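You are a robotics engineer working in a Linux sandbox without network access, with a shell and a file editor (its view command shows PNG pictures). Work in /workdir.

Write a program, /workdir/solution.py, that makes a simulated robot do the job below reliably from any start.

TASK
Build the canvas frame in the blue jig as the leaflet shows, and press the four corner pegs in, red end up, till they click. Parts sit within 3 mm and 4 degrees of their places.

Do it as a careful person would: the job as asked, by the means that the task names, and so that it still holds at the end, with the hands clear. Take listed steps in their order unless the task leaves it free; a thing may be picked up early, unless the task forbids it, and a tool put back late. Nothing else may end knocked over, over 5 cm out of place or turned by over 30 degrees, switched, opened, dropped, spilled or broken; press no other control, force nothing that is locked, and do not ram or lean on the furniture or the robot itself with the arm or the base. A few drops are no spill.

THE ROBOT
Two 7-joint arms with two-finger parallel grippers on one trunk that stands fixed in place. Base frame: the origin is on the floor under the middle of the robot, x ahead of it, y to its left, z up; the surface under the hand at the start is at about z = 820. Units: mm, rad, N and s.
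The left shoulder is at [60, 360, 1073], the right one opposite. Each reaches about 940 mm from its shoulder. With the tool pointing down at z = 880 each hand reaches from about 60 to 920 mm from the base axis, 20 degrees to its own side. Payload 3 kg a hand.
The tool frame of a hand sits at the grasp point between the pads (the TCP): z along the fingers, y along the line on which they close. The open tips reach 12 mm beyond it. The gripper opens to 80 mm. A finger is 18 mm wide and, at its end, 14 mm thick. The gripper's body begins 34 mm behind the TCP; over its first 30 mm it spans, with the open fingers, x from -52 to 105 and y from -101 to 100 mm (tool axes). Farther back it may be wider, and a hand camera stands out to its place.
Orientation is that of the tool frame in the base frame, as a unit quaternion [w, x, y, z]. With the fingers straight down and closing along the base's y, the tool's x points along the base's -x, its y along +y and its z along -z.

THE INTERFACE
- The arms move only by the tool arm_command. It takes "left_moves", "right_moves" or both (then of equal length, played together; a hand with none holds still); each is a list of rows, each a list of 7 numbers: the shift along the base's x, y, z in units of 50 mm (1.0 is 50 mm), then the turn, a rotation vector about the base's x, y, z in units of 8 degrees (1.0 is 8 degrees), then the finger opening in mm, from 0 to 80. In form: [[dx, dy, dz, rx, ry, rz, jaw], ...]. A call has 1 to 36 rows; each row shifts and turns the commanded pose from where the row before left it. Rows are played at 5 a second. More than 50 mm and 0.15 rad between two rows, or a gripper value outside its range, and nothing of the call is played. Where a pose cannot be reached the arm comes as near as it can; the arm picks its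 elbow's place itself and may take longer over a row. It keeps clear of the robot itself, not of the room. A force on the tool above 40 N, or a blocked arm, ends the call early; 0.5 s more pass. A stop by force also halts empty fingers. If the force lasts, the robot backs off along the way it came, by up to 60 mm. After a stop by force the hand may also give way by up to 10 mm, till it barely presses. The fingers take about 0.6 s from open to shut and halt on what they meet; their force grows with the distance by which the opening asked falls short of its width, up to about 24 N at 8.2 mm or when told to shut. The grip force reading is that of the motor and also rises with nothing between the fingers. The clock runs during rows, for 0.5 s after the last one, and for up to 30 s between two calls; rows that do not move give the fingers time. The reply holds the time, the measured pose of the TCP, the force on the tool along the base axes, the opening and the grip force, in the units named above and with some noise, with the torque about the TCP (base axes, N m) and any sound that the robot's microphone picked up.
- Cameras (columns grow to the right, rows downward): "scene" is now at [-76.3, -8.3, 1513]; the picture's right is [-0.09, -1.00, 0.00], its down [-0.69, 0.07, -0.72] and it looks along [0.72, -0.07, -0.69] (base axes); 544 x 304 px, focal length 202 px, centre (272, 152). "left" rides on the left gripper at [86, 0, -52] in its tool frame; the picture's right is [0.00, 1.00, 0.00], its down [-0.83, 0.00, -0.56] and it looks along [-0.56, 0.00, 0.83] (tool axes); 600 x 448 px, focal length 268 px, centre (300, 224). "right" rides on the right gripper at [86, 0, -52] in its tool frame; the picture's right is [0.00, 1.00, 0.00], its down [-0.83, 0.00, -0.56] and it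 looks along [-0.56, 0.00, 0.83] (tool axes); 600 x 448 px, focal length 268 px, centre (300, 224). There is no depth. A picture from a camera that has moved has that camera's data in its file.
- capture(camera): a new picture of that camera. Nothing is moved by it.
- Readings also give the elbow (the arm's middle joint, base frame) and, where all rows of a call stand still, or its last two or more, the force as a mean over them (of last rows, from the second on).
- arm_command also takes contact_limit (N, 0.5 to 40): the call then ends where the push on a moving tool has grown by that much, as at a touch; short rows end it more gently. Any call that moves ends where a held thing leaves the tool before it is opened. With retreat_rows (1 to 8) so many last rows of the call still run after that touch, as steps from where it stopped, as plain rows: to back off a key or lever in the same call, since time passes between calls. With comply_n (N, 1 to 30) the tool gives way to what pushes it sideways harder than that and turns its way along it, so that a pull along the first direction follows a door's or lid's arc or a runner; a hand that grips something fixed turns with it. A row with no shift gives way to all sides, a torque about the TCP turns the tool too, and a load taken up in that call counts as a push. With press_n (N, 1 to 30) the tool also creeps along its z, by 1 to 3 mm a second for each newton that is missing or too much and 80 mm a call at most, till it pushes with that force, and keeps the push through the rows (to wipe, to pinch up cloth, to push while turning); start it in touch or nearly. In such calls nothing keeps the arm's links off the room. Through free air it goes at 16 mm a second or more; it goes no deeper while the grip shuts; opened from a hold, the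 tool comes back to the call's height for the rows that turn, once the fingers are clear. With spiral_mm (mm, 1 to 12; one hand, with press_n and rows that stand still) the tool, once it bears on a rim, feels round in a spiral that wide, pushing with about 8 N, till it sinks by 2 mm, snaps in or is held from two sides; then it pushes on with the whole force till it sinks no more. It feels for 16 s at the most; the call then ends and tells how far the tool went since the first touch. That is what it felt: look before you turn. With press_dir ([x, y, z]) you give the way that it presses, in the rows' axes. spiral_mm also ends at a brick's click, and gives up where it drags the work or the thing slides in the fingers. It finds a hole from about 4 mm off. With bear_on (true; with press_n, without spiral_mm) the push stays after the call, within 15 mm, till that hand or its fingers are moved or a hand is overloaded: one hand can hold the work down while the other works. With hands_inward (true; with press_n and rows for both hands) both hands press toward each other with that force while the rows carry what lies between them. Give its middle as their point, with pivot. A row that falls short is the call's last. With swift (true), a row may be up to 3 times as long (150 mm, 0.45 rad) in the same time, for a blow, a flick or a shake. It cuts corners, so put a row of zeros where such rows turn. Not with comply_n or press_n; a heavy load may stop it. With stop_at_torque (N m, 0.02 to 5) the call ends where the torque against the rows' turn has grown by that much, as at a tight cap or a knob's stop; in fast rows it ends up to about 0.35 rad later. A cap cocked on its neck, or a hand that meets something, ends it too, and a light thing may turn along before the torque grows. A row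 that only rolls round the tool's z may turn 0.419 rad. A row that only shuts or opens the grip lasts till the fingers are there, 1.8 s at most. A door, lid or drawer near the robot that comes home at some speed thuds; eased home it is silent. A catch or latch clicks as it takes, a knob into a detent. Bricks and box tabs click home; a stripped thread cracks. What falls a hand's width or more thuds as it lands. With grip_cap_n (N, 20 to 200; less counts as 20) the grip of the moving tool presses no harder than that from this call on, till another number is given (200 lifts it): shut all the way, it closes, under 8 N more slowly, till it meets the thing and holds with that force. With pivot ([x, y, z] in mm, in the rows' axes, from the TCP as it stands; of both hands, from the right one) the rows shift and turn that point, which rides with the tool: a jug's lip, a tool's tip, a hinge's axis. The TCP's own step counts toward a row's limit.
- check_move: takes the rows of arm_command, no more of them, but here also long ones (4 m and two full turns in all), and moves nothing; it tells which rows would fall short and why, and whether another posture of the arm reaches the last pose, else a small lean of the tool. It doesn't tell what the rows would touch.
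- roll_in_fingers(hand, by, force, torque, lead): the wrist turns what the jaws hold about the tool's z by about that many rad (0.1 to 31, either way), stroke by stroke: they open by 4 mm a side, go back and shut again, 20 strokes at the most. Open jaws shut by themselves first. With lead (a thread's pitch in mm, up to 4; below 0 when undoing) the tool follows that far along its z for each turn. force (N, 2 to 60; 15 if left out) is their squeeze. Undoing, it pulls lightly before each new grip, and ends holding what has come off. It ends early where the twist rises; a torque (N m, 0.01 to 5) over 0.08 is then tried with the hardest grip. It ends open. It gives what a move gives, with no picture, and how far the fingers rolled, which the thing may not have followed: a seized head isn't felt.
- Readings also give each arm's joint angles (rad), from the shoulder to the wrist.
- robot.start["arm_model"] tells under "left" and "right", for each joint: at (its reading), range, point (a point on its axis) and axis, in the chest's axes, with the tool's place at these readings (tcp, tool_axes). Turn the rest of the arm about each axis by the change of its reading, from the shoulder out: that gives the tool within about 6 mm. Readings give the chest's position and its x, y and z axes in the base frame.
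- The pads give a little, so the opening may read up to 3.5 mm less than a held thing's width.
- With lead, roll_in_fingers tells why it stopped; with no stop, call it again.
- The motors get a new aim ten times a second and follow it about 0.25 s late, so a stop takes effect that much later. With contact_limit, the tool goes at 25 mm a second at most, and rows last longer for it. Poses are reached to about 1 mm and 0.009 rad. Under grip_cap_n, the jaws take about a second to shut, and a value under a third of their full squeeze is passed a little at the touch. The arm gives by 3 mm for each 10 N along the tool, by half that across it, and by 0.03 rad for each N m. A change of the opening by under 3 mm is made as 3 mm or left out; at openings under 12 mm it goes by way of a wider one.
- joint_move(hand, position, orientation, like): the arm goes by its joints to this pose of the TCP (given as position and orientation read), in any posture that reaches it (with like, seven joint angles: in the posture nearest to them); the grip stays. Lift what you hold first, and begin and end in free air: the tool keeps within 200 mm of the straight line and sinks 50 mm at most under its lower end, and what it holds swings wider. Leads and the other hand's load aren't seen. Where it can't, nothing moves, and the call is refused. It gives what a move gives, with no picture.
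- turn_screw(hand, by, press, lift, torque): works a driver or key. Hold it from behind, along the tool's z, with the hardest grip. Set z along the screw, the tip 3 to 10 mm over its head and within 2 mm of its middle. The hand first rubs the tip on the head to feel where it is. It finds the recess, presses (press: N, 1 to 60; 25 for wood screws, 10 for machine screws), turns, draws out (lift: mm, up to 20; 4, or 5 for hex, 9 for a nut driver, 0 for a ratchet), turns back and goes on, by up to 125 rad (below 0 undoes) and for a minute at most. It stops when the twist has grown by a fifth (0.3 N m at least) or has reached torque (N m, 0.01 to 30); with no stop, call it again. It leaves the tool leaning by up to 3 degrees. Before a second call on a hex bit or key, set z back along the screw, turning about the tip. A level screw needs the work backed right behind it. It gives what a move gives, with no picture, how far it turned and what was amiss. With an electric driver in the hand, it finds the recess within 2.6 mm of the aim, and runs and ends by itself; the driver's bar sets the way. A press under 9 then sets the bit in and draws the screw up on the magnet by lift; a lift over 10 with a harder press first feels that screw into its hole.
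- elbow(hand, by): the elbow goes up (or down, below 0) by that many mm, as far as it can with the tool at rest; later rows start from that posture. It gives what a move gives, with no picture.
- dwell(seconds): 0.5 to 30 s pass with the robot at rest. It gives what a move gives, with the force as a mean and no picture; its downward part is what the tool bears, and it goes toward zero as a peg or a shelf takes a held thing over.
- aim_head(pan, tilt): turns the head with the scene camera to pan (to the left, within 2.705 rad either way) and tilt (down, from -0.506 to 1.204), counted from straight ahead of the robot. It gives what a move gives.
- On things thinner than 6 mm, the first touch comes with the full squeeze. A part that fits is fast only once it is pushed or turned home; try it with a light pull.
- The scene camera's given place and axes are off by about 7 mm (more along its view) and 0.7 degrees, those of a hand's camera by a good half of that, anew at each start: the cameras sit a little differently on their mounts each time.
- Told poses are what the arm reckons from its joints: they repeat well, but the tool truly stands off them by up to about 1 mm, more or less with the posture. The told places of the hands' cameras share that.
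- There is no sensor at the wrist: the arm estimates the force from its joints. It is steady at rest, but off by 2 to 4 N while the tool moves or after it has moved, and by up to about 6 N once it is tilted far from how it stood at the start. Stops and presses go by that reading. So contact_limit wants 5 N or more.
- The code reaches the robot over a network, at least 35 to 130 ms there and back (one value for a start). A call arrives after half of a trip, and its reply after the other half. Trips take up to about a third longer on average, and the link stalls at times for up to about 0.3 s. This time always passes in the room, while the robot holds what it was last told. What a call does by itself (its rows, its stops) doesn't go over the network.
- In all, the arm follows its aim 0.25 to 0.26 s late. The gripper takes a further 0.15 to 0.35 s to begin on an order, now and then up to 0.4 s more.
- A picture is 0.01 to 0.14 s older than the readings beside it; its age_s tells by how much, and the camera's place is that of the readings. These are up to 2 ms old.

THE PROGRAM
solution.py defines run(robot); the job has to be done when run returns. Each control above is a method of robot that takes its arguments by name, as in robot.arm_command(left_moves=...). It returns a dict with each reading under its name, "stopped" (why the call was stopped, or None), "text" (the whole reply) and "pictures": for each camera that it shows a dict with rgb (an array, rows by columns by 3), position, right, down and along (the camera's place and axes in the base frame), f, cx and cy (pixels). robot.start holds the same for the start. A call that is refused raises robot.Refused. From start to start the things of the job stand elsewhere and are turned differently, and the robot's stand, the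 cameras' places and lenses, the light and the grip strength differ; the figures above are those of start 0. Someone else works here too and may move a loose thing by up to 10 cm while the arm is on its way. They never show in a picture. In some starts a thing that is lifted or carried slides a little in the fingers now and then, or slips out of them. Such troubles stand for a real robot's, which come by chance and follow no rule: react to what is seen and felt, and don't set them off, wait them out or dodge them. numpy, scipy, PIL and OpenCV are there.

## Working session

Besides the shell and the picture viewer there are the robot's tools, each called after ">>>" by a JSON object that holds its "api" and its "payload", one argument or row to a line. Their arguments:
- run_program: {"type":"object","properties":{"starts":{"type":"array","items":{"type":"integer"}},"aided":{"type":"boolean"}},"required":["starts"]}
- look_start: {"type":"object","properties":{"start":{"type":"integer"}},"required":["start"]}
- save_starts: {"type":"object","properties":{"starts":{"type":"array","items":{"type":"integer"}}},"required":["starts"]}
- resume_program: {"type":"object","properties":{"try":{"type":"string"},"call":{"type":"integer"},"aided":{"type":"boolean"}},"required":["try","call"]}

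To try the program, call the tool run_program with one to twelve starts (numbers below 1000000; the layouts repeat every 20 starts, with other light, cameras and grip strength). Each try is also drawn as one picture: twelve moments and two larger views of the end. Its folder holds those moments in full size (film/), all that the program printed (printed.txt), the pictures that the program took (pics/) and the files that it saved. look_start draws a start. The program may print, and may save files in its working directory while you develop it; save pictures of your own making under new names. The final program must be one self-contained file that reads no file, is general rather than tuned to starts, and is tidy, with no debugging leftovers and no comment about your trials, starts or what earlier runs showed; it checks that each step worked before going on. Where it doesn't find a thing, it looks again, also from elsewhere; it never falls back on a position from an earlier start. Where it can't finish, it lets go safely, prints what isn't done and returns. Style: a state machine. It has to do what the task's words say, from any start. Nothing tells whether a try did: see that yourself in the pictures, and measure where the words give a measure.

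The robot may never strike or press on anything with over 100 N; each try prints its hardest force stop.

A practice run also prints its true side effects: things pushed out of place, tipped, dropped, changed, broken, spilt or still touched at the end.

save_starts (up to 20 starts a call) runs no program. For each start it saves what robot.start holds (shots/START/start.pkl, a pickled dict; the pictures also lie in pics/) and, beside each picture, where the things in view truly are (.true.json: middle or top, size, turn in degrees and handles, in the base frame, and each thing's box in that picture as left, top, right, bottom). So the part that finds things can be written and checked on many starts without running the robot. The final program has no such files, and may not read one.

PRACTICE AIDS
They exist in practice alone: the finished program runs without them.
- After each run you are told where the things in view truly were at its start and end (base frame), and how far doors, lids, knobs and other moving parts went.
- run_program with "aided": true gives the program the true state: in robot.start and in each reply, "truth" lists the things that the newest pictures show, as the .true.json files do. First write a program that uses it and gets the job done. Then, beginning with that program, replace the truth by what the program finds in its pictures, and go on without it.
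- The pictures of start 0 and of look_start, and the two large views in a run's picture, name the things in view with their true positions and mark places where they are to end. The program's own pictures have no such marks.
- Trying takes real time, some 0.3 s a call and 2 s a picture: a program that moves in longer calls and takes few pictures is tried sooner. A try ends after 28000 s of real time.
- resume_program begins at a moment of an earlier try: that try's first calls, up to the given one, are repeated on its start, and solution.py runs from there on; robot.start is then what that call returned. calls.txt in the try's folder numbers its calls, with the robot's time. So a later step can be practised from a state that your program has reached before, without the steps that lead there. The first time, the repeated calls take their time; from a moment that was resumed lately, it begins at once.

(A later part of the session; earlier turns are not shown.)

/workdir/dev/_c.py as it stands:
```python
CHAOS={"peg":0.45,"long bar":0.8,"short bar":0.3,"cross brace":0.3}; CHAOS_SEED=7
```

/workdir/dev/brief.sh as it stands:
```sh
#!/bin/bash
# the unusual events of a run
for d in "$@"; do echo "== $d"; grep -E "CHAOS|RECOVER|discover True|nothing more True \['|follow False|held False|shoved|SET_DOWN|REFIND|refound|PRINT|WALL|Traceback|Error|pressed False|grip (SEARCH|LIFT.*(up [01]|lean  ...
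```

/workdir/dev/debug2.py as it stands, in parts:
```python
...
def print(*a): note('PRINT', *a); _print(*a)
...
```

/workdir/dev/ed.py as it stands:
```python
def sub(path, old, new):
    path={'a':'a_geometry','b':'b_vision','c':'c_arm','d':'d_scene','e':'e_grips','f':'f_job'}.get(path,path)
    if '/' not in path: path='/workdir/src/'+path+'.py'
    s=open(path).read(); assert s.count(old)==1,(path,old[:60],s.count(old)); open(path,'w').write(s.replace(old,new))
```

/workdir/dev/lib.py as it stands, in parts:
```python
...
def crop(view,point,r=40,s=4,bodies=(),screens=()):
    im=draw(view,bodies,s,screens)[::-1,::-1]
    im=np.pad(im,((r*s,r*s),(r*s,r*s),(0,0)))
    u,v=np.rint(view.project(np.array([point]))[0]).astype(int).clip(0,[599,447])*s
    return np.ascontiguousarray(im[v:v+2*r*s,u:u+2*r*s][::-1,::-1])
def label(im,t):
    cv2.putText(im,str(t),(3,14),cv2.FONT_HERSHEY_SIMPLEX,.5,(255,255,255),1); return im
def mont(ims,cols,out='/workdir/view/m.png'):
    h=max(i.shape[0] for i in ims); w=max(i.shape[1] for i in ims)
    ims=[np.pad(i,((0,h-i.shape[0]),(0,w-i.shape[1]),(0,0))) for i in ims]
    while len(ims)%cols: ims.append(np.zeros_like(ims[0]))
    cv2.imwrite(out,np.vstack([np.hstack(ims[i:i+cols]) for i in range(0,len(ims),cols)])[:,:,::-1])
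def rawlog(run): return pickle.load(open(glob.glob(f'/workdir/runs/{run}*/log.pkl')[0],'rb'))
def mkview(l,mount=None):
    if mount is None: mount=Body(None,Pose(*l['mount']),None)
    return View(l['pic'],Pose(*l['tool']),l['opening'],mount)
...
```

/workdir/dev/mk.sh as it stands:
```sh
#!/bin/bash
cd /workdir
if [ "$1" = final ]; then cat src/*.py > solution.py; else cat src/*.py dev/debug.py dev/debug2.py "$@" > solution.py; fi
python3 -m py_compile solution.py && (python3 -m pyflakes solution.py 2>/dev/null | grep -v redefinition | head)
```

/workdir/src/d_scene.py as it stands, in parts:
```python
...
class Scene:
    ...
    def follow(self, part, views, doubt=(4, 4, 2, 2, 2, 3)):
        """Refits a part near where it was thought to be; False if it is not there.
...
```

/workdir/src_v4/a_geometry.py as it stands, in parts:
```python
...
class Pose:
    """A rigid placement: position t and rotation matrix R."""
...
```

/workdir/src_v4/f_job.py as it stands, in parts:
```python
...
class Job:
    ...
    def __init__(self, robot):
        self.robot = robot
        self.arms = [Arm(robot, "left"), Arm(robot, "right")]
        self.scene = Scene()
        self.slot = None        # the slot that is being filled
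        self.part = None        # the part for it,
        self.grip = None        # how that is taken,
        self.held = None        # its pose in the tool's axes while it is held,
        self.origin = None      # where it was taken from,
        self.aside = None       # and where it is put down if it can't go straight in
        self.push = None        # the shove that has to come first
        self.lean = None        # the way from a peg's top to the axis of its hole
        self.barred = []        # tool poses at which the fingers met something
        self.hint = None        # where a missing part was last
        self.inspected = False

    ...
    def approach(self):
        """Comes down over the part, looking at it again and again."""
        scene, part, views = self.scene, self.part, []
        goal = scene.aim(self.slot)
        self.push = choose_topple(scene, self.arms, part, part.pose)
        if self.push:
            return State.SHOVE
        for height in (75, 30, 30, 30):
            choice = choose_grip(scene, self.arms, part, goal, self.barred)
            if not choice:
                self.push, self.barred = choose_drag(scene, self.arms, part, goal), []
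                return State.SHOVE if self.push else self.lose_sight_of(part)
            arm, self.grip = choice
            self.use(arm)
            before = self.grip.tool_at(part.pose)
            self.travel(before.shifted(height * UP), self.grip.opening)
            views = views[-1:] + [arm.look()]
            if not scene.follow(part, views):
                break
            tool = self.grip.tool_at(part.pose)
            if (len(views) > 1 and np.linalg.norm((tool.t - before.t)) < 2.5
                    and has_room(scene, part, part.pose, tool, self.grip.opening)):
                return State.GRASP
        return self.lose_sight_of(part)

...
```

```bash
cd /workdir/dev; cat > e2.py <<'E'
from ed import sub
sub('f', '''            if not scene.follow(part, views):
                break
''', '''            if not scene.follow(part, views):
                if part.shape.round:   # its top may glare from this side
                    self.barred.append(before)
                break
''')
sub('f', "# tool poses at which the fingers met something", "# tool poses at which a grip has failed")
E
python3 e2.py; cd ..; dev/mk.sh
```

```text
(no output)
```

>>> {"api": "run_program", "payload": {
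  "starts": [46,47,48,49,50,51,52,53,54,55,56,57],
  "aided": true
}}

```text
start 46: the program ran to its end; ended at 431 s after 276 calls; force stops 0; side effects: none; picture: runs/030_start46/film.png
truly, at the start (base frame, mm): squaring jig middle [571.0, -50.0, 855.0], turned -90.0 degrees; long frame bar middle [493.0, 218.0, 855.0], turned -90.0 degrees; short frame bar middle [571.0, -240.0, 855.0], turned 0.0 degrees; long frame bar middle [568.0, 218.0, 855.0], turned -90.0 degrees; short frame bar middle [571.0, -390.0, 855.0], turned 0.0 degrees; cross brace middle [571.0, -315.0, 855.0], turned 0.0 degrees; corner peg middle [651.0, 295.0, 860.0], turned -90.0 degrees; corner peg middle [651.0, 243.0, 860.0], turned -90.0 degrees; corner peg middle [651.0, 191.0, 860.0], turned -90.0 degrees; corner peg middle [651.0, 139.0, 860.0], turned -90.0 degrees; canvas frame leaflet middle [786.0, -196.0, 963.0], turned -94.0 degrees; filbert brush middle [898.0, 203.0, 964.0], turned 126.0 degrees; sponge middle [523.0, -525.0, 838.0]; muller middle [723.0, 335.0, 872.0], turned -90.0 degrees; tube cap middle [584.0, 371.0, 841.0], turned 91.0 degrees; glaze cup middle [793.0, 245.0, 863.0], turned -90.0 degrees
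truly, at the end (base frame, mm): squaring jig middle [571.0, -50.0, 855.0], turned -90.0 degrees; long frame bar middle [497.0, -50.0, 861.0], turned -90.0 degrees; short frame bar middle [571.0, 54.0, 861.0], turned 0.0 degrees; long frame bar middle [645.0, -50.0, 861.0], turned -90.0 degrees; short frame bar middle [571.0, -154.0, 861.0], turned 0.0 degrees; cross brace middle [571.0, -49.0, 861.0], turned 0.0 degrees; corner peg middle [645.0, 54.0, 866.0], turned -90.0 degrees; corner peg middle [645.0, -154.0, 866.0], turned -90.0 degrees; paint tube middle [488.0, 442.0, 831.0], turned 91.0 degrees; sponge middle [523.0, -525.0, 838.0]; paint tube middle [536.0, 442.0, 831.0], turned 91.0 degrees; paint tube middle [584.0, 442.0, 831.0], turned 91.0 degrees; paint rag middle [521.0, -648.0, 821.0], its own corners [[453.0, -574.0, 821.0], [449.0, -712.0, 821.0], [587.0, -720.0, 821.0], [590.0, -582.0, 821.0]], 100% lying open; paint dish middle [663.0, 575.0, 830.0], turned -90.0 degrees; muller middle [723.0, 335.0, 872.0], turned -90.0 degrees; hair dryer power switch middle [734.0, -627.0, 884.0], turned to -0.0 degrees (shut 0.0, open 50.0)
truly, parts that move: hair dryer power switch turns from 0 (shut) to 50 (open) degrees: -0 at the start, -0 to -0 on the way, -0 at the end; studio bench spare tubes drawer slides from 0 (shut) to 523 (open) mm: 0 at the start, 0 to 0 on the way, 0 at the end; brush washer start button slides from 0 (shut) to 4 (open) mm: -0 at the start, -0 to -0 on the way, -0 at the end
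The frame is built and pegged.

start 47: the program ran to its end; ended at 480 s after 304 calls; force stops 0; side effects: none; picture: runs/030_start47/film.png
truly, at the start (base frame, mm): squaring jig middle [571.0, -50.0, 855.0], turned -90.0 degrees; long frame bar middle [493.0, 218.0, 855.0], turned -90.0 degrees; short frame bar middle [571.0, -240.0, 855.0], turned 0.0 degrees; long frame bar middle [568.0, 218.0, 855.0], turned -90.0 degrees; short frame bar middle [571.0, -390.0, 855.0], turned 0.0 degrees; cross brace middle [571.0, -315.0, 855.0], turned 0.0 degrees; corner peg middle [651.0, 295.0, 860.0], turned -90.0 degrees; corner peg middle [651.0, 243.0, 860.0], turned -90.0 degrees; corner peg middle [651.0, 191.0, 860.0], turned -90.0 degrees; corner peg middle [651.0, 139.0, 860.0], turned -90.0 degrees; sponge middle [523.0, -525.0, 838.0]; frame parts board middle [571.0, -50.0, 837.0], turned -90.0 degrees; tube cap middle [536.0, 371.0, 841.0], turned 91.0 degrees; tube cap middle [488.0, 371.0, 841.0], turned 91.0 degrees; tube cap middle [584.0, 371.0, 841.0], turned 91.0 degrees; rinsing jar middle [793.0, 135.0, 870.0], turned -90.0 degrees
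truly, at the end (base frame, mm): squaring jig middle [571.0, -50.0, 855.0], turned -90.0 degrees; long frame bar middle [497.0, -50.0, 861.0], turned -90.0 degrees; short frame bar middle [571.0, 54.0, 861.0], turned 0.0 degrees; long frame bar middle [645.0, -50.0, 861.0], turned -90.0 degrees; short frame bar middle [571.0, -154.0, 861.0], turned 0.0 degrees; cross brace middle [572.0, -49.0, 861.0], turned 0.0 degrees; corner peg middle [645.0, 54.0, 866.0], turned -90.0 degrees; corner peg middle [645.0, -154.0, 866.0], turned -78.0 degrees; paint tube middle [488.0, 442.0, 831.0], turned 91.0 degrees; sponge middle [523.0, -525.0, 838.0]; paint tube middle [536.0, 442.0, 831.0], turned 91.0 degrees; paint tube middle [584.0, 442.0, 831.0], turned 91.0 degrees; paint rag middle [521.0, -648.0, 821.0], its own corners [[453.0, -574.0, 821.0], [449.0, -712.0, 821.0], [587.0, -720.0, 821.0], [590.0, -582.0, 821.0]], 100% lying open; paint dish middle [663.0, 575.0, 830.0], turned -90.0 degrees; muller middle [723.0, 335.0, 872.0], turned -90.0 degrees; hair dryer power switch middle [734.0, -627.0, 884.0], turned to -0.0 degrees (shut 0.0, open 50.0)
truly, parts that move: hair dryer power switch turns from 0 (shut) to 50 (open) degrees: -0 at the start, -0 to -0 on the way, -0 at the end; studio bench spare tubes drawer slides from 0 (shut) to 523 (open) mm: 0 at the start, 0 to 0 on the way, 0 at the end
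The frame is built and pegged.

start 48: the program ran to its end; ended at 471 s after 290 calls; force stops 0; side effects: none; picture: runs/030_start48/film.png
truly, at the start (base frame, mm): squaring jig middle [571.0, -100.0, 855.0], turned -90.0 degrees; long frame bar middle [493.0, 168.0, 855.0], turned -90.0 degrees; short frame bar middle [571.0, -290.0, 855.0], turned 0.0 degrees; long frame bar middle [568.0, 168.0, 855.0], turned -90.0 degrees; short frame bar middle [571.0, -440.0, 855.0], turned 0.0 degrees; cross brace middle [571.0, -365.0, 855.0], turned 0.0 degrees; corner peg middle [651.0, 245.0, 860.0], turned -90.0 degrees; corner peg middle [651.0, 193.0, 860.0], turned -90.0 degrees; corner peg middle [651.0, 141.0, 860.0], turned -90.0 degrees; corner peg middle [651.0, 89.0, 860.0], turned -90.0 degrees; canvas frame leaflet middle [771.0, -251.0, 963.0], turned -90.0 degrees; sponge middle [523.0, -575.0, 838.0]; frame parts board middle [571.0, -100.0, 837.0], turned -90.0 degrees; tube cap middle [536.0, 321.0, 841.0], turned 91.0 degrees; tube cap middle [584.0, 321.0, 841.0], turned 91.0 degrees; tube cap middle [488.0, 321.0, 841.0], turned 91.0 degrees
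truly, at the end (base frame, mm): squaring jig middle [571.0, -100.0, 855.0], turned -90.0 degrees; long frame bar middle [497.0, -101.0, 861.0], turned -90.0 degrees; short frame bar middle [570.0, 3.0, 861.0], turned 0.0 degrees; long frame bar middle [645.0, -100.0, 861.0], turned -90.0 degrees; short frame bar middle [571.0, -204.0, 861.0], turned 0.0 degrees; cross brace middle [571.0, -101.0, 861.0], turned 0.0 degrees; corner peg middle [645.0, 3.0, 866.0], turned -90.0 degrees; corner peg middle [497.0, -205.0, 866.0], turned -64.0 degrees; corner peg middle [645.0, -204.0, 866.0], turned -89.0 degrees; paint tube middle [488.0, 392.0, 831.0], turned 91.0 degrees; sponge middle [523.0, -575.0, 838.0]; paint tube middle [536.0, 392.0, 831.0], turned 91.0 degrees; tube cap middle [488.0, 321.0, 841.0], turned 91.0 degrees; tube cap middle [536.0, 321.0, 841.0], turned 91.0 degrees; paint tube middle [584.0, 392.0, 831.0], turned 91.0 degrees; tube cap middle [584.0, 321.0, 841.0], turned 91.0 degrees
truly, parts that move: hair dryer power switch turns from 0 (shut) to 50 (open) degrees: -0 at the start, -0 to -0 on the way, -0 at the end
The frame is built and pegged.

start 49: the program ran to its end; ended at 457 s after 283 calls; force stops 0; side effects: none; picture: runs/030_start49/film.png
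truly, at the start (base frame, mm): squaring jig middle [571.0, 0.0, 855.0], turned -90.0 degrees; long frame bar middle [493.0, 268.0, 855.0], turned -90.0 degrees; short frame bar middle [571.0, -190.0, 855.0], turned 0.0 degrees; long frame bar middle [568.0, 268.0, 855.0], turned -90.0 degrees; short frame bar middle [571.0, -340.0, 855.0], turned 0.0 degrees; cross brace middle [571.0, -265.0, 855.0], turned 0.0 degrees; corner peg middle [651.0, 345.0, 860.0], turned -90.0 degrees; corner peg middle [651.0, 293.0, 860.0], turned -90.0 degrees; corner peg middle [651.0, 241.0, 860.0], turned -90.0 degrees; corner peg middle [651.0, 189.0, 860.0], turned -90.0 degrees; canvas frame leaflet middle [777.0, -112.0, 963.0], turned -91.0 degrees; filbert brush middle [898.0, 253.0, 964.0], turned 126.0 degrees; rinsing jar middle [793.0, 185.0, 870.0], turned -90.0 degrees; round brush middle [888.0, 215.0, 934.0], turned -162.0 degrees; glaze cup middle [793.0, 295.0, 863.0], turned -90.0 degrees; frame parts board middle [571.0, 0.0, 837.0], turned -90.0 degrees
truly, at the end (base frame, mm): squaring jig middle [571.0, 0.0, 855.0], turned -90.0 degrees; long frame bar middle [497.0, 0.0, 861.0], turned -90.0 degrees; short frame bar middle [571.0, 104.0, 861.0], turned 0.0 degrees; long frame bar middle [645.0, 0.0, 861.0], turned -90.0 degrees; short frame bar middle [571.0, -104.0, 861.0], turned 0.0 degrees; cross brace middle [571.0, 0.0, 861.0], turned 0.0 degrees; corner peg middle [645.0, 103.0, 866.0], turned -90.0 degrees; corner peg middle [645.0, -104.0, 866.0], turned -90.0 degrees; tube cap middle [488.0, 421.0, 841.0], turned 91.0 degrees; paint tube middle [488.0, 492.0, 831.0], turned 91.0 degrees; sponge middle [523.0, -475.0, 838.0]; tube cap middle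 [536.0, 421.0, 841.0], turned 91.0 degrees; paint tube middle [536.0, 492.0, 831.0], turned 91.0 degrees; tube cap middle [584.0, 421.0, 841.0], turned 91.0 degrees; paint tube middle [584.0, 492.0, 831.0], turned 91.0 degrees; paint rag middle [521.0, -598.0, 821.0], its own corners [[453.0, -524.0, 821.0], [449.0, -662.0, 821.0], [587.0, -670.0, 821.0], [590.0, -532.0, 821.0]], 100% lying open
truly, parts that move: hair dryer power switch turns from 0 (shut) to 50 (open) degrees: -0 at the start, -0 to -0 on the way, -0 at the end
The frame is built and pegged.

start 50: the program ran to its end; ended at 439 s after 274 calls; force stops 1, the hardest at 40 N; side effects: none; picture: runs/030_start50/film.png
truly, at the start (base frame, mm): squaring jig middle [571.0, -50.0, 855.0], turned -90.0 degrees; long frame bar middle [493.0, 218.0, 855.0], turned -90.0 degrees; short frame bar middle [571.0, -240.0, 855.0], turned 0.0 degrees; long frame bar middle [568.0, 218.0, 855.0], turned -90.0 degrees; short frame bar middle [571.0, -390.0, 855.0], turned 0.0 degrees; cross brace middle [571.0, -315.0, 855.0], turned 0.0 degrees; corner peg middle [651.0, 295.0, 860.0], turned -90.0 degrees; corner peg middle [651.0, 243.0, 860.0], turned -90.0 degrees; corner peg middle [651.0, 191.0, 860.0], turned -90.0 degrees; corner peg middle [651.0, 139.0, 860.0], turned -90.0 degrees; canvas frame leaflet middle [793.0, -149.0, 963.0], turned -88.0 degrees; frame parts board middle [571.0, -50.0, 837.0], turned -90.0 degrees; tube cap middle [536.0, 371.0, 841.0], turned 91.0 degrees; tube cap middle [488.0, 371.0, 841.0], turned 91.0 degrees; tube cap middle [584.0, 371.0, 841.0], turned 91.0 degrees; sponge middle [523.0, -525.0, 838.0]
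truly, at the end (base frame, mm): squaring jig middle [571.0, -50.0, 855.0], turned -90.0 degrees; long frame bar middle [497.0, -50.0, 861.0], turned -90.0 degrees; short frame bar middle [571.0, 54.0, 861.0], turned 0.0 degrees; long frame bar middle [645.0, -50.0, 861.0], turned -90.0 degrees; short frame bar middle [571.0, -154.0, 861.0], turned 0.0 degrees; cross brace middle [570.0, -51.0, 861.0], turned 0.0 degrees; corner peg middle [645.0, 53.0, 866.0], turned -90.0 degrees; corner peg middle [645.0, -154.0, 866.0], turned -90.0 degrees; paint tube middle [488.0, 442.0, 831.0], turned 91.0 degrees; sponge middle [523.0, -525.0, 838.0]; paint tube middle [536.0, 442.0, 831.0], turned 91.0 degrees; paint tube middle [584.0, 442.0, 831.0], turned 91.0 degrees; paint rag middle [521.0, -648.0, 821.0], its own corners [[453.0, -574.0, 821.0], [449.0, -712.0, 821.0], [587.0, -720.0, 821.0], [590.0, -582.0, 821.0]], 100% lying open; paint dish middle [663.0, 575.0, 830.0], turned -90.0 degrees; muller middle [723.0, 335.0, 872.0], turned -90.0 degrees; bottle cap middle [743.0, 703.0, 963.0], turned -87.0 degrees
truly, parts that move: hair dryer power switch turns from 0 (shut) to 50 (open) degrees: -0 at the start, -0 to -0 on the way, -0 at the end; studio bench spare tubes drawer slides from 0 (shut) to 523 (open) mm: 0 at the start, 0 to 0 on the way, 0 at the end; brush washer start button slides from 0 (shut) to 4 (open) mm: -0 at the start, -0 to -0 on the way, -0 at the end
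The frame is built and pegged.

start 51: the program ran to its end; ended at 491 s after 294 calls; force stops 0; side effects: none; picture: runs/030_start51/film.png
truly, at the start (base frame, mm): squaring jig middle [571.0, -50.0, 855.0], turned -90.0 degrees; long frame bar middle [493.0, 218.0, 855.0], turned -90.0 degrees; short frame bar middle [571.0, -240.0, 855.0], turned 0.0 degrees; long frame bar middle [568.0, 218.0, 855.0], turned -90.0 degrees; short frame bar middle [571.0, -390.0, 855.0], turned 0.0 degrees; cross brace middle [571.0, -315.0, 855.0], turned 0.0 degrees; corner peg middle [651.0, 295.0, 860.0], turned -90.0 degrees; corner peg middle [651.0, 243.0, 860.0], turned -90.0 degrees; corner peg middle [651.0, 191.0, 860.0], turned -90.0 degrees; corner peg middle [651.0, 139.0, 860.0], turned -90.0 degrees; canvas frame leaflet middle [805.0, -211.0, 963.0], turned -91.0 degrees; tube cap middle [488.0, 371.0, 841.0], turned 91.0 degrees; tube cap middle [536.0, 371.0, 841.0], turned 91.0 degrees; tube cap middle [584.0, 371.0, 841.0], turned 91.0 degrees; paint tube middle [488.0, 442.0, 831.0], turned 91.0 degrees; paint tube middle [536.0, 442.0, 831.0], turned 91.0 degrees
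truly, at the end (base frame, mm): squaring jig middle [571.0, -50.0, 855.0], turned -90.0 degrees; long frame bar middle [497.0, -50.0, 861.0], turned -90.0 degrees; short frame bar middle [571.0, 54.0, 861.0], turned 0.0 degrees; long frame bar middle [645.0, -50.0, 861.0], turned -90.0 degrees; short frame bar middle [571.0, -154.0, 861.0], turned 0.0 degrees; cross brace middle [571.0, -50.0, 861.0], turned 0.0 degrees; corner peg middle [645.0, 54.0, 866.0], turned -90.0 degrees; corner peg middle [645.0, -154.0, 866.0], turned -90.0 degrees; paint tube middle [488.0, 442.0, 831.0], turned 91.0 degrees; sponge middle [523.0, -525.0, 838.0]; tube cap middle [488.0, 371.0, 841.0], turned 91.0 degrees; paint tube middle [536.0, 442.0, 831.0], turned 91.0 degrees; tube cap middle [536.0, 371.0, 841.0], turned 91.0 degrees; paint tube middle [584.0, 442.0, 831.0], turned 91.0 degrees; tube cap middle [584.0, 371.0, 841.0], turned 91.0 degrees; paint rag middle [521.0, -648.0, 821.0], its own corners [[453.0, -574.0, 821.0], [449.0, -712.0, 821.0], [587.0, -720.0, 821.0], [590.0, -582.0, 821.0]], 100% lying open
truly, parts that move: hair dryer power switch turns from 0 (shut) to 50 (open) degrees: -0 at the start, -0 to -0 on the way, -0 at the end; studio bench spare tubes drawer slides from 0 (shut) to 523 (open) mm: 0 at the start, 0 to 0 on the way, 0 at the end
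The frame is built and pegged.

start 52: the program ran to its end; ended at 440 s after 275 calls; force stops 0; side effects: none; picture: runs/030_start52/film.png
truly, at the start (base frame, mm): squaring jig middle [671.0, 0.0, 855.0], turned -90.0 degrees; long frame bar middle [593.0, 268.0, 855.0], turned -90.0 degrees; short frame bar middle [671.0, -190.0, 855.0], turned 0.0 degrees; long frame bar middle [668.0, 268.0, 855.0], turned -90.0 degrees; short frame bar middle [671.0, -340.0, 855.0], turned 0.0 degrees; cross brace middle [671.0, -265.0, 855.0], turned 0.0 degrees; corner peg middle [751.0, 345.0, 860.0], turned -90.0 degrees; corner peg middle [751.0, 293.0, 860.0], turned -90.0 degrees; corner peg middle [751.0, 241.0, 860.0], turned -90.0 degrees; corner peg middle [751.0, 189.0, 860.0], turned -90.0 degrees; tube cap middle [588.0, 421.0, 841.0], turned 91.0 degrees; tube cap middle [636.0, 421.0, 841.0], turned 91.0 degrees; frame parts board middle [671.0, 0.0, 837.0], turned -90.0 degrees; tube cap middle [684.0, 421.0, 841.0], turned 91.0 degrees; paint tube middle [588.0, 492.0, 831.0], turned 91.0 degrees; paint tube middle [636.0, 492.0, 831.0], turned 91.0 degrees
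truly, at the end (base frame, mm): squaring jig middle [671.0, 0.0, 855.0], turned -90.0 degrees; long frame bar middle [597.0, 0.0, 861.0], turned -90.0 degrees; short frame bar middle [671.0, 104.0, 861.0], turned 0.0 degrees; long frame bar middle [745.0, 0.0, 861.0], turned -90.0 degrees; short frame bar middle [670.0, -104.0, 861.0], turned 0.0 degrees; cross brace middle [671.0, 1.0, 861.0], turned 0.0 degrees; corner peg middle [745.0, 104.0, 866.0], turned -90.0 degrees; corner peg middle [597.0, -104.0, 866.0], turned -90.0 degrees; corner peg middle [745.0, -104.0, 866.0], turned -90.0 degrees; paint tube middle [588.0, 492.0, 831.0], turned 91.0 degrees; sponge middle [623.0, -475.0, 838.0]; paint tube middle [636.0, 492.0, 831.0], turned 91.0 degrees; paint rag middle [621.0, -598.0, 821.0], its own corners [[553.0, -524.0, 821.0], [549.0, -662.0, 821.0], [687.0, -670.0, 821.0], [690.0, -532.0, 821.0]], 100% lying open; paint tube middle [684.0, 492.0, 831.0], turned 91.0 degrees; paint dish middle [763.0, 625.0, 830.0], turned -90.0 degrees; studio bench spare tubes drawer middle [633.0, -478.0, 659.0], slid to 0.0 (shut 0.0, open 523.0)
truly, parts that move: studio bench spare tubes drawer slides from 0 (shut) to 523 (open) mm: 0 at the start, 0 to 0 on the way, 0 at the end; hair dryer power switch turns from 0 (shut) to 50 (open) degrees: -0 at the start, -0 to -0 on the way, -0 at the end; brush washer start button slides from 0 (shut) to 4 (open) mm: -0 at the start, -0 to -0 on the way, -0 at the end
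The frame is built and pegged.

start 53: the program ran to its end; ended at 421 s after 266 calls; force stops 0; side effects: none; picture: runs/030_start53/film.png
truly, at the start (base frame, mm): squaring jig middle [571.0, 50.0, 855.0], turned -90.0 degrees; long frame bar middle [493.0, 318.0, 855.0], turned -90.0 degrees; short frame bar middle [571.0, -140.0, 855.0], turned 0.0 degrees; long frame bar middle [568.0, 318.0, 855.0], turned -90.0 degrees; short frame bar middle [571.0, -290.0, 855.0], turned 0.0 degrees; cross brace middle [571.0, -215.0, 855.0], turned 0.0 degrees; corner peg middle [651.0, 395.0, 860.0], turned -90.0 degrees; corner peg middle [651.0, 343.0, 860.0], turned -90.0 degrees; corner peg middle [651.0, 291.0, 860.0], turned -90.0 degrees; corner peg middle [651.0, 239.0, 860.0], turned -90.0 degrees; sponge middle [523.0, -425.0, 838.0]; canvas frame leaflet middle [780.0, -136.0, 963.0], turned -89.0 degrees; frame parts board middle [571.0, 50.0, 837.0], turned -90.0 degrees; tube cap middle [488.0, 471.0, 841.0], turned 91.0 degrees; tube cap middle [536.0, 471.0, 841.0], turned 91.0 degrees; tube cap middle [584.0, 471.0, 841.0], turned 91.0 degrees
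truly, at the end (base frame, mm): squaring jig middle [571.0, 50.0, 855.0], turned -90.0 degrees; long frame bar middle [497.0, 50.0, 861.0], turned -90.0 degrees; short frame bar middle [570.0, 154.0, 861.0], turned 0.0 degrees; long frame bar middle [645.0, 50.0, 861.0], turned -90.0 degrees; short frame bar middle [571.0, -54.0, 861.0], turned 0.0 degrees; cross brace middle [570.0, 49.0, 861.0], turned 0.0 degrees; corner peg middle [645.0, 154.0, 866.0], turned -90.0 degrees; corner peg middle [645.0, -54.0, 866.0], turned -91.0 degrees; paint tube middle [488.0, 542.0, 831.0], turned 91.0 degrees; sponge middle [523.0, -425.0, 838.0]; paint tube middle [536.0, 542.0, 831.0], turned 91.0 degrees; paint rag middle [521.0, -548.0, 821.0], its own corners [[453.0, -474.0, 821.0], [449.0, -612.0, 821.0], [587.0, -620.0, 821.0], [590.0, -482.0, 821.0]], 100% lying open; paint tube middle [584.0, 542.0, 831.0], turned 91.0 degrees; hair dryer power switch middle [734.0, -527.0, 884.0], turned to -0.0 degrees (shut 0.0, open 50.0); muller middle [723.0, 435.0, 872.0], turned -90.0 degrees; paint dish middle [663.0, 675.0, 830.0], turned -90.0 degrees
truly, parts that move: hair dryer power switch turns from 0 (shut) to 50 (open) degrees: -0 at the start, -0 to -0 on the way, -0 at the end; studio bench spare tubes drawer slides from 0 (shut) to 523 (open) mm: 0 at the start, 0 to 0 on the way, 0 at the end; studio bench pastels drawer slides from 0 (shut) to 523 (open) mm: 0 at the start, 0 to 0 on the way, 0 at the end; brush washer start button slides from 0 (shut) to 4 (open) mm: -0 at the start, -0 to -0 on the way, -0 at the end
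The frame is built and pegged.

start 54: the program ran to its end; ended at 501 s after 295 calls; force stops 0; side effects: none; picture: runs/030_start54/film.png
truly, at the start (base frame, mm): squaring jig middle [621.0, -150.0, 855.0], turned -90.0 degrees; long frame bar middle [543.0, 118.0, 855.0], turned -90.0 degrees; short frame bar middle [621.0, -340.0, 855.0], turned 0.0 degrees; long frame bar middle [618.0, 118.0, 855.0], turned -90.0 degrees; short frame bar middle [621.0, -490.0, 855.0], turned 0.0 degrees; cross brace middle [621.0, -415.0, 855.0], turned 0.0 degrees; corner peg middle [701.0, 195.0, 860.0], turned -90.0 degrees; corner peg middle [701.0, 143.0, 860.0], turned -90.0 degrees; corner peg middle [701.0, 91.0, 860.0], turned -90.0 degrees; corner peg middle [701.0, 39.0, 860.0], turned -90.0 degrees; frame parts board middle [621.0, -150.0, 837.0], turned -90.0 degrees; paint tube middle [538.0, 342.0, 831.0], turned 91.0 degrees; bottle cap middle [793.0, 603.0, 963.0], turned -87.0 degrees; paint tube middle [586.0, 342.0, 831.0], turned 91.0 degrees; paint dish middle [713.0, 475.0, 830.0], turned -90.0 degrees; tube cap middle [538.0, 271.0, 841.0], turned 91.0 degrees
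truly, at the end (base frame, mm): squaring jig middle [621.0, -150.0, 855.0], turned -90.0 degrees; long frame bar middle [547.0, -150.0, 861.0], turned -90.0 degrees; short frame bar middle [620.0, -46.0, 861.0], turned 0.0 degrees; long frame bar middle [695.0, -150.0, 861.0], turned -90.0 degrees; short frame bar middle [621.0, -254.0, 861.0], turned 0.0 degrees; cross brace middle [621.0, -150.0, 861.0], turned 0.0 degrees; corner peg middle [547.0, -46.0, 866.0], turned -89.0 degrees; corner peg middle [694.0, -46.0, 866.0], turned -90.0 degrees; corner peg middle [547.0, -254.0, 866.0], turned -105.0 degrees; corner peg middle [695.0, -254.0, 866.0], turned -89.0 degrees; paint tube middle [538.0, 342.0, 831.0], turned 91.0 degrees; sponge middle [573.0, -625.0, 838.0]; paint tube middle [586.0, 342.0, 831.0], turned 91.0 degrees; paint tube middle [634.0, 342.0, 831.0], turned 91.0 degrees; paint dish middle [713.0, 475.0, 830.0], turned -90.0 degrees; paint rag middle [571.0, -748.0, 821.0], its own corners [[503.0, -674.0, 821.0], [499.0, -812.0, 821.0], [637.0, -820.0, 821.0], [640.0, -682.0, 821.0]], 100% lying open
truly, parts that move: studio bench spare tubes drawer slides from 0 (shut) to 523 (open) mm: 0 at the start, 0 to 0 on the way, 0 at the end; studio bench oil tubes drawer slides from 0 (shut) to 523 (open) mm: 0 at the start, 0 to 0 on the way, 0 at the end; hair dryer power switch turns from 0 (shut) to 50 (open) degrees: -0 at the start, -0 to -0 on the way, -0 at the end; brush washer start button slides from 0 (shut) to 4 (open) mm: -0 at the start, -0 to -0 on the way, -0 at the end
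The frame is built and pegged.

start 55: the program ran to its end; ended at 504 s after 294 calls; force stops 0; side effects: none; picture: runs/030_start55/film.png
truly, at the start (base frame, mm): squaring jig middle [671.0, 50.0, 855.0], turned -90.0 degrees; long frame bar middle [593.0, 318.0, 855.0], turned -90.0 degrees; short frame bar middle [671.0, -140.0, 855.0], turned 0.0 degrees; long frame bar middle [668.0, 318.0, 855.0], turned -90.0 degrees; short frame bar middle [671.0, -290.0, 855.0], turned 0.0 degrees; cross brace middle [671.0, -215.0, 855.0], turned 0.0 degrees; corner peg middle [751.0, 395.0, 860.0], turned -90.0 degrees; corner peg middle [751.0, 343.0, 860.0], turned -90.0 degrees; corner peg middle [751.0, 291.0, 860.0], turned -90.0 degrees; corner peg middle [751.0, 239.0, 860.0], turned -90.0 degrees; sponge middle [623.0, -425.0, 838.0]; tube cap middle [588.0, 471.0, 841.0], turned 91.0 degrees; frame parts board middle [671.0, 50.0, 837.0], turned -90.0 degrees; canvas frame leaflet middle [887.0, -76.0, 963.0], turned -91.0 degrees; tube cap middle [636.0, 471.0, 841.0], turned 91.0 degrees; tube cap middle [684.0, 471.0, 841.0], turned 91.0 degrees
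truly, at the end (base frame, mm): squaring jig middle [671.0, 50.0, 855.0], turned -90.0 degrees; long frame bar middle [597.0, 49.0, 861.0], turned -90.0 degrees; short frame bar middle [671.0, 153.0, 861.0], turned 0.0 degrees; long frame bar middle [745.0, 50.0, 861.0], turned -90.0 degrees; short frame bar middle [671.0, -54.0, 861.0], turned 0.0 degrees; cross brace middle [671.0, 50.0, 861.0], turned 0.0 degrees; corner peg middle [745.0, 153.0, 866.0], turned -91.0 degrees; corner peg middle [745.0, -54.0, 866.0], turned -90.0 degrees; tube cap middle [588.0, 471.0, 841.0], turned 91.0 degrees; paint tube middle [588.0, 542.0, 831.0], turned 91.0 degrees; sponge middle [623.0, -425.0, 838.0]; tube cap middle [636.0, 471.0, 841.0], turned 91.0 degrees; paint tube middle [636.0, 542.0, 831.0], turned 91.0 degrees; paint rag middle [621.0, -548.0, 821.0], its own corners [[553.0, -474.0, 821.0], [549.0, -612.0, 821.0], [687.0, -620.0, 821.0], [690.0, -482.0, 821.0]], 100% lying open; tube cap middle [684.0, 471.0, 841.0], turned 91.0 degrees; paint tube middle [684.0, 542.0, 831.0], turned 91.0 degrees
truly, parts that move: studio bench spare tubes drawer slides from 0 (shut) to 523 (open) mm: 0 at the start, 0 to 0 on the way, 0 at the end; hair dryer power switch turns from 0 (shut) to 50 (open) degrees: -0 at the start, -0 to -0 on the way, -0 at the end
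The frame is built and pegged.

start 56: the program ran to its end; ended at 417 s after 272 calls; force stops 0; side effects: none; picture: runs/030_start56/film.png
truly, at the start (base frame, mm): squaring jig middle [571.0, -150.0, 855.0], turned -90.0 degrees; long frame bar middle [493.0, 118.0, 855.0], turned -90.0 degrees; short frame bar middle [571.0, -340.0, 855.0], turned 0.0 degrees; long frame bar middle [568.0, 118.0, 855.0], turned -90.0 degrees; short frame bar middle [571.0, -490.0, 855.0], turned 0.0 degrees; cross brace middle [571.0, -415.0, 855.0], turned 0.0 degrees; corner peg middle [651.0, 195.0, 860.0], turned -90.0 degrees; corner peg middle [651.0, 143.0, 860.0], turned -90.0 degrees; corner peg middle [651.0, 91.0, 860.0], turned -90.0 degrees; corner peg middle [651.0, 39.0, 860.0], turned -90.0 degrees; tube cap middle [584.0, 271.0, 841.0], turned 91.0 degrees; tube cap middle [536.0, 271.0, 841.0], turned 91.0 degrees; muller middle [723.0, 235.0, 872.0], turned -90.0 degrees; filbert brush middle [898.0, 103.0, 964.0], turned 126.0 degrees; tube cap middle [488.0, 271.0, 841.0], turned 91.0 degrees; glaze cup middle [793.0, 145.0, 863.0], turned -90.0 degrees
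truly, at the end (base frame, mm): squaring jig middle [571.0, -150.0, 855.0], turned -90.0 degrees; long frame bar middle [497.0, -151.0, 861.0], turned -90.0 degrees; short frame bar middle [571.0, -47.0, 861.0], turned 0.0 degrees; long frame bar middle [645.0, -150.0, 861.0], turned -90.0 degrees; short frame bar middle [571.0, -254.0, 861.0], turned 0.0 degrees; cross brace middle [571.0, -151.0, 861.0], turned 0.0 degrees; corner peg middle [645.0, -46.0, 866.0], turned -90.0 degrees; corner peg middle [497.0, -255.0, 866.0], turned -90.0 degrees; corner peg middle [645.0, -255.0, 866.0], turned -90.0 degrees; paint tube middle [488.0, 342.0, 831.0], turned 91.0 degrees; paint tube middle [536.0, 342.0, 831.0], turned 91.0 degrees; sponge middle [523.0, -625.0, 838.0]; paint rag middle [521.0, -748.0, 821.0], its own corners [[453.0, -674.0, 821.0], [449.0, -812.0, 821.0], [587.0, -820.0, 821.0], [590.0, -682.0, 821.0]], 100% lying open; frame parts board middle [571.0, -150.0, 837.0], turned -90.0 degrees; canvas frame leaflet middle [795.0, -295.0, 963.0], turned -90.0 degrees; studio bench spare tubes drawer middle [533.0, -628.0, 659.0], slid to 0.0 (shut 0.0, open 523.0)
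truly, parts that move: studio bench spare tubes drawer slides from 0 (shut) to 523 (open) mm: 0 at the start, 0 to 0 on the way, 0 at the end; hair dryer power switch turns from 0 (shut) to 50 (open) degrees: -0 at the start, -0 to -0 on the way, -0 at the end; brush washer start button slides from 0 (shut) to 4 (open) mm: -0 at the start, -0 to -0 on the way, -0 at the end
The frame is built and pegged.

start 57: the program ran to its end; ended at 516 s after 334 calls; force stops 0; side effects: none; picture: runs/030_start57/film.png
truly, at the start (base frame, mm): squaring jig middle [571.0, -50.0, 855.0], turned -90.0 degrees; long frame bar middle [493.0, 218.0, 855.0], turned -90.0 degrees; short frame bar middle [571.0, -240.0, 855.0], turned 0.0 degrees; long frame bar middle [568.0, 218.0, 855.0], turned -90.0 degrees; short frame bar middle [571.0, -390.0, 855.0], turned 0.0 degrees; cross brace middle [571.0, -315.0, 855.0], turned 0.0 degrees; corner peg middle [651.0, 295.0, 860.0], turned -90.0 degrees; corner peg middle [651.0, 243.0, 860.0], turned -90.0 degrees; corner peg middle [651.0, 191.0, 860.0], turned -90.0 degrees; corner peg middle [651.0, 139.0, 860.0], turned -90.0 degrees; filbert brush middle [898.0, 203.0, 964.0], turned 126.0 degrees; rinsing jar middle [793.0, 135.0, 870.0], turned -90.0 degrees; glaze cup middle [793.0, 245.0, 863.0], turned -90.0 degrees; muller middle [723.0, 335.0, 872.0], turned -90.0 degrees; round brush middle [888.0, 165.0, 934.0], turned -162.0 degrees; tube cap middle [584.0, 371.0, 841.0], turned 91.0 degrees
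truly, at the end (base frame, mm): squaring jig middle [571.0, -50.0, 855.0], turned -90.0 degrees; long frame bar middle [497.0, -50.0, 861.0], turned -90.0 degrees; short frame bar middle [571.0, 54.0, 861.0], turned 0.0 degrees; long frame bar middle [645.0, -50.0, 861.0], turned -90.0 degrees; short frame bar middle [571.0, -154.0, 861.0], turned 0.0 degrees; cross brace middle [570.0, -50.0, 861.0], turned 0.0 degrees; corner peg middle [645.0, 54.0, 866.0], turned -90.0 degrees; corner peg middle [645.0, -154.0, 866.0], turned -89.0 degrees; paint tube middle [488.0, 442.0, 831.0], turned 91.0 degrees; sponge middle [523.0, -525.0, 838.0]; tube cap middle [488.0, 371.0, 841.0], turned 91.0 degrees; paint tube middle [536.0, 442.0, 831.0], turned 91.0 degrees; tube cap middle [536.0, 371.0, 841.0], turned 91.0 degrees; paint tube middle [584.0, 442.0, 831.0], turned 91.0 degrees; tube cap middle [584.0, 371.0, 841.0], turned 91.0 degrees; paint rag middle [521.0, -648.0, 821.0], its own corners [[453.0, -574.0, 821.0], [449.0, -712.0, 821.0], [587.0, -720.0, 821.0], [590.0, -582.0, 821.0]], 100% lying open
truly, parts that move: hair dryer power switch turns from 0 (shut) to 50 (open) degrees: -0 at the start, -0 to -0 on the way, -0 at the end; studio bench spare tubes drawer slides from 0 (shut) to 523 (open) mm: 0 at the start, 0 to 0 on the way, 0 at the end
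The frame is built and pegged.
```

```bash
cd /workdir; W=140 dev/brief.sh runs/030_* | grep -vE "WALL|END lo|PRINT The frame is built"; echo; echo "final true tilts after the last gauge:"; for d in runs/030_*; do echo -n "$d: "; grep "gauged CHOOSE" $d/out.txt | sed -E 's/.*t([0-9]+)$/\1/' | tr '\n' ' '; echo " straighten: $(grep -c 'gauged STRAIGHTEN' $d/out.txt) snaps: $(grep -c snap $d/out.txt)"; done
```

```text
== runs/030_start46
== runs/030_start47
[156]   follow False short [  -0.2 -189.7    3.2] y-0.1 t0.2 m0.53 | sh[  11 -274    4]y3t0
[163]   discover True short [   9.8 -274.8    3. ] y2.4 t0.3 m0.85 | sh[  11 -274    4]y3t0
[247] RECOVER far right peg r #151 pic55
[260]   discover True peg [ 42.8 152.1   8.2] y-0.0 t0.0 m0.87 | pe[ 42 152   9]y-78t0
== runs/030_start48
[406] RECOVER near left peg l #245 pic82
[414]   discover True peg [-55.3 154.1   8.3] y-0.0 t0.0 m0.88 | pe[-55 154   9]y-102t0
== runs/030_start49
[138] RECOVER cross brace r #85 pic32
[145]   discover True cross [  -4.2 -199.9   21.2] y34.5 t0.3 m0.87 | cr[  -4 -199   22]y34t0
== runs/030_start50
[311]    call 189 heard: snap stopped in row 10 (left hand): the force on the tool passed its limit 
== runs/030_start51
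[109] RECOVER near long bar l #63 pic25
[117]   discover True long  [-76.7 251.5   6. ] y88.9 t1.6 m0.85 | lo[-76 251   7]y-91t1
[144]   grip LIFT [-50.5   0.   14. ] up 2 w 73.7 73.0 yaw -1 lean 2
== runs/030_start52
[236]   grip LIFT [ 0.  0. 13.] up 2 w 12.0 10.6 yaw 0 lean 15
== runs/030_start53
== runs/030_start54
[78] RECOVER far long bar l #46 pic19
[88]   discover True long  [ -8.5 267.9   3.4] y89.1 t0.8 m0.82 | lo[ -9 267   5]y-91t0
[145] RECOVER near long bar l #79 pic29
[153]   discover True long  [-77.9 267.3   3.3] y89.4 t1.3 m0.82 | lo[-78 267   5]y-91t0
[410]   held False m0.37 [ 0.2 -0.  -0.2] [-0.   0.1  0. ] w 10.6 | err[ 2.6 -0.5 -2.7] t1
== runs/030_start55
[82] RECOVER far long bar l #46 pic19
[89]   discover True long  [ -9.2 198.5   7.2] y89.8 t1.8 m0.85 | lo[ -9 198   8]y-90t2
[115]   grip LIFT [-50.5   0.   14. ] up 2 w 73.7 73.1 yaw 0 lean 2
[290]   grip LIFT [ 0.  0. 13.] up 2 w 12.0 10.8 yaw 0 lean 15
== runs/030_start56
== runs/030_start57
[167] RECOVER left short bar r #103 pic37
[174]   discover True short [  -3.4 -131.9   10.1] y29.4 t9.6 m0.87 | sh[  -3 -132   11]y29t8
[194]   grip LIFT [-15.   0.   7.] up 2 w 32.0 31.4 yaw 29 lean 8
[315] RECOVER near right peg l #195 pic66
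[323]   discover True peg [ 32.6 192.9   8. ] y-0.0 t0.0 m0.86 | pe[ 33 192   9]y-102t0
[383]   held False m0.45 [0. 0. 0.] [0. 0. 0.] w 10.6 | err[ 1.   0.6 -1.9] t0
[383] SET_DOWN far left peg l #242 pic81
[452]   held False m0.37 [0. 0. 0.] [0. 0. 0.] w 10.6 | err[ 1.6  0.7 -2.3] t0
[452] SET_DOWN near left peg l #291 pic97
[452]   held False m0.39 [0. 0. 0.] [0. 0. 0.] w 10.6 | err[ 1.6  0.7 -2.3] t0

final true tilts after the last gauge:
runs/030_start46: 0 1 1 1  straighten: 0 snaps: 4
runs/030_start47: 1 1 1 2  straighten: 1 snaps: 4
runs/030_start48: 0 0 2 1  straighten: 0 snaps: 4
runs/030_start49: 0 2 2 2  straighten: 0 snaps: 4
runs/030_start50: 1 2 1 1  straighten: 1 snaps: 4
runs/030_start51: 1 1 2 1  straighten: 1 snaps: 4
runs/030_start52: 1 0 0 0  straighten: 0 snaps: 4
runs/030_start53: 0 0 1 1  straighten: 0 snaps: 4
runs/030_start54: 1 1 0 2  straighten: 0 snaps: 4
runs/030_start55: 1 0 1 1  straighten: 0 snaps: 4
runs/030_start56: 1 0 1 2  straighten: 0 snaps: 4
runs/030_start57: 1 1 1 2  straighten: 0 snaps: 4
```

```bash
cd /workdir; for d in runs/029_* runs/030_*; do grep -A3 -E "^\[[0-9]+\] PRESS" $d/out.txt | grep -E "PRESS|GAUGE" | sed -E 's/.*(PRESS|GAUGE).*#([0-9]+).*/\2/' | paste - - | awk '{printf "%d ", $2-$1}'; echo -n "| "; done; echo; grep -E "held|LIFT" runs/030_start57/out.txt | sed -n '/peg/,$p' | cut -c1-120; cd dev; cat > k3.py <<'E'
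from lib import *
L=rawlog('030_start57')
idx=[i for i,l in enumerate(L) if l['tag'] in('lift','insert','set_down') and l['opening']<12]
print(idx)
mont([label(crop(mkview(L[i]),Pose(*L[i]['tool'])((0,0,13)),45,2),f"{i} {L[i]['tag']}") for i in idx[:18]],6)
E
python3 k3.py
```

```text
5 4 4 4 | 5 4 5 4 10 | 5 5 5 4 | 4 4 5 4 | 4 4 5 4 | 5 4 5 5 | 5 4 4 4 | 5 5 5 4 | 5 4 5 5 | 5 4 4 4 | 5 4 5 4 | 4 5 5 4 | 5 5 5 5 | 5 5 4 4 | 4 4 5 4 | 5 5 5 4 | 5 4 5 5 | 5 5 5 4 | 
[256] LIFT far right peg r #158 pic55
[258]   held True m0.73 [-0.1  0.2 -1.3] [ 0.2  0.2 -0. ] w 10.6 | err[ 1.5 -0.6 -1.4] t0
[266]   held True m0.72 [-0.1  0.1  0. ] [ 0.3  0.  -0. ] w 10.6 | err[ 0.6 -1.  -2. ] t0
[267]   held True m0.80 [ 0.1  0.2 -0.1] [0.4 0.3 0. ] w 10.6 | err[ 1.1 -0.3 -1.7] t1
[311]   grip LIFT [ 0.  0. 13.] up 2 w 12.0 10.9 yaw 0 lean 0
[311] LIFT near right peg l #192 pic65
[312]   held True m0.71 [ 0.  -0.4 -0.6] [-0.1  0.   0. ] w 10.6 | err[ 0.   0.  -0.7] t1
[315]    call 195 stopped in row 9 (left hand): the held thing left the tool; the comman
[333]   grip LIFT [ 0.  0. 13.] up 2 w 12.0 10.6 yaw 0 lean 0
[333] LIFT near right peg l #208 pic70
[335]   held True m0.63 [-0.1 -0.2 -0.5] [-0.2 -0.1 -0. ] w 10.6 | err[-0.2  0.6 -0.8] t0
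[342]   held True m0.58 [-0.2 -0.3  0.1] [-0.1 -0.  -0. ] w 10.6 | err[ 1.  -0.2 -0.6] t0
[345]   held True m0.84 [-0.2 -0.7  0.2] [-0.5  0.2 -0. ] w 10.6 | err[ 0.1 -0.  -0.7] t0
[382]   grip LIFT [ 0.  0. 13.] up 2 w 12.0 10.6 yaw 0 lean 0
[382] LIFT far left peg l #240 pic80
[383]   held False m0.45 [0. 0. 0.] [0. 0. 0.] w 10.6 | err[ 1.   0.6 -1.9] t0
[383]   held True m0.45 [ 0.1 -0.3 -0.8] [-0.2  0.  -0. ] w 10.6 | err[ 0.9  0.3 -1.1] t0
[399]   grip LIFT [ 0.  0. 13.] up 2 w 12.0 10.6 yaw 0 lean 0
[399] LIFT far left peg l #254 pic85
[401]   held True m0.60 [ 0.1 -0.3 -1.3] [-0.2  0.1 -0. ] w 10.6 | err[ 1.3  0.4 -1.1] t0
[408]   held True m0.67 [ 0.1 -0.3 -0.1] [-0.1  0.2 -0. ] w 10.6 | err[ 1.   0.  -1.4] t0
[410]   held True m0.79 [ 0.4 -0.6 -0.2] [-0.5  0.5 -0. ] w 10.6 | err[ 0.5 -0.5 -1.3] t0
[411]   held True m0.91 [ 0.6 -0.7 -0.3] [-0.6  0.7 -0. ] w 10.6 | err[-0.1  0.  -1. ] t0
[451]   grip LIFT [ 0.  0. 13.] up 2 w 12.0 10.6 yaw 0 lean 0
[451] LIFT near left peg l #289 pic96
[452]   held False m0.37 [0. 0. 0.] [0. 0. 0.] w 10.6 | err[ 1.6  0.7 -2.3] t0
[452]   held False m0.39 [0. 0. 0.] [0. 0. 0.] w 10.6 | err[ 1.6  0.7 -2.3] t0
[468]   grip LIFT [ 0.  0. 13.] up 2 w 12.0 10.9 yaw 0 lean 0
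[468] LIFT near left peg l #303 pic101
[470]   held True m0.47 [ 0.1 -0.3 -1.3] [-0.2  0.1 -0. ] w 10.6 | err[ 0.9  0.2 -1.4] t0
[478]   held True m0.77 [ 0.2 -0.2 -0. ] [-0.2  0.3 -0. ] w 10.6 | err[ 0.6 -0.3 -1.1] t0
[479]   held True m0.82 [ 0.4 -0.6 -0.2] [-0.5  0.5  0. ] w 10.6 | err[ 0.5  0.3 -0.9] t0
[55, 56, 57, 65, 70, 71, 72, 80, 81, 85, 86, 87, 88, 96, 97, 101, 102, 103]
```

View /workdir/view/m.png

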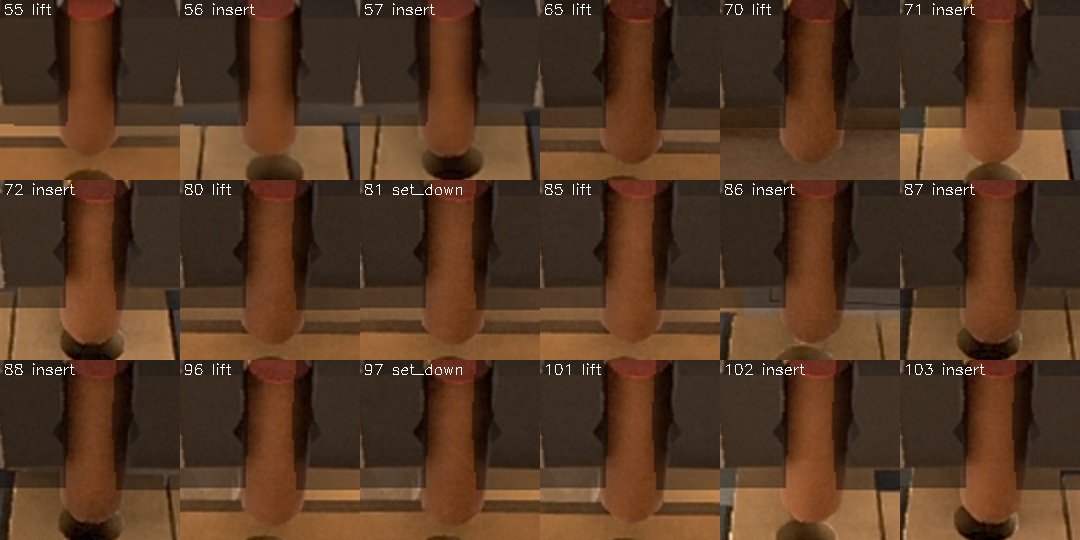

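```bash
cd /workdir/dev; cat > e3.py <<'E'
from ed import sub
sub('f', "for shift in shifts], 15.0, contact_limit=force)", "for shift in shifts], 10.0, contact_limit=force)")
E
python3 e3.py; cd ..; cat dev/chaos.py; echo 'CHAOS={"peg":0.5,"long bar":0.5,"short bar":0.4,"cross brace":0.4}; CHAOS_SEED=11' > dev/_c.py; dev/mk.sh dev/chaos.py dev/_c.py
```

```text
# deliberate drops, to exercise the recoveries
_CH = dict(armed=False, dropped=set(), rng=None)
_carry = Job.carry
def _chaos_carry(self):
    if _CH['rng'] is None: _CH['rng'] = np.random.default_rng(int(_LOG[0]['pic']['rgb'].sum()) % 100000 + CHAOS_SEED)
    _CH['armed'] = self.slot.name not in _CH['dropped'] and _CH['rng'].random() < CHAOS.get(self.slot.shape.name, 0)
    _CH['dropped'].add(self.slot.name)
    try: return _carry(self)
    finally: _CH['armed'] = False
Job.carry = _chaos_carry
_play = Arm.play
def _chaos_play(self, goals=(), speed=200.0, still=2, **options):
    if not _CH['armed']: return _play(self, goals, speed, still, **options)
    _CH['armed'] = False
    rows, poses = [], [self.tool, *goals]
    for start, end in zip(poses, goals):
        shift, spin = end.t - start.t, rotation_vector(end.R @ start.R.T)
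        count = int(np.ceil(max(np.linalg.norm(shift) * 5 / speed, np.linalg.norm(spin) / 7)))
        rows += [np.r_[shift / 50, spin / 8] / max(count, 1)] * count
    k = int(_CH['rng'].integers(3, max(4, min(len(rows), 33) - 1)))
    rows = [r.tolist() + [0.0 if i < k else 80.0] for i, r in enumerate(rows[:k + 2])]
    self.reading = self.robot.arm_command(**{self.side + '_moves': rows})
    self.opening = 80.0
    self.reading['stopped'] = 'the held thing left the tool'
    note('  CHAOS drop at', _rel(_JOB[0], self.tool.t))
    return False
Arm.play = _chaos_play
```

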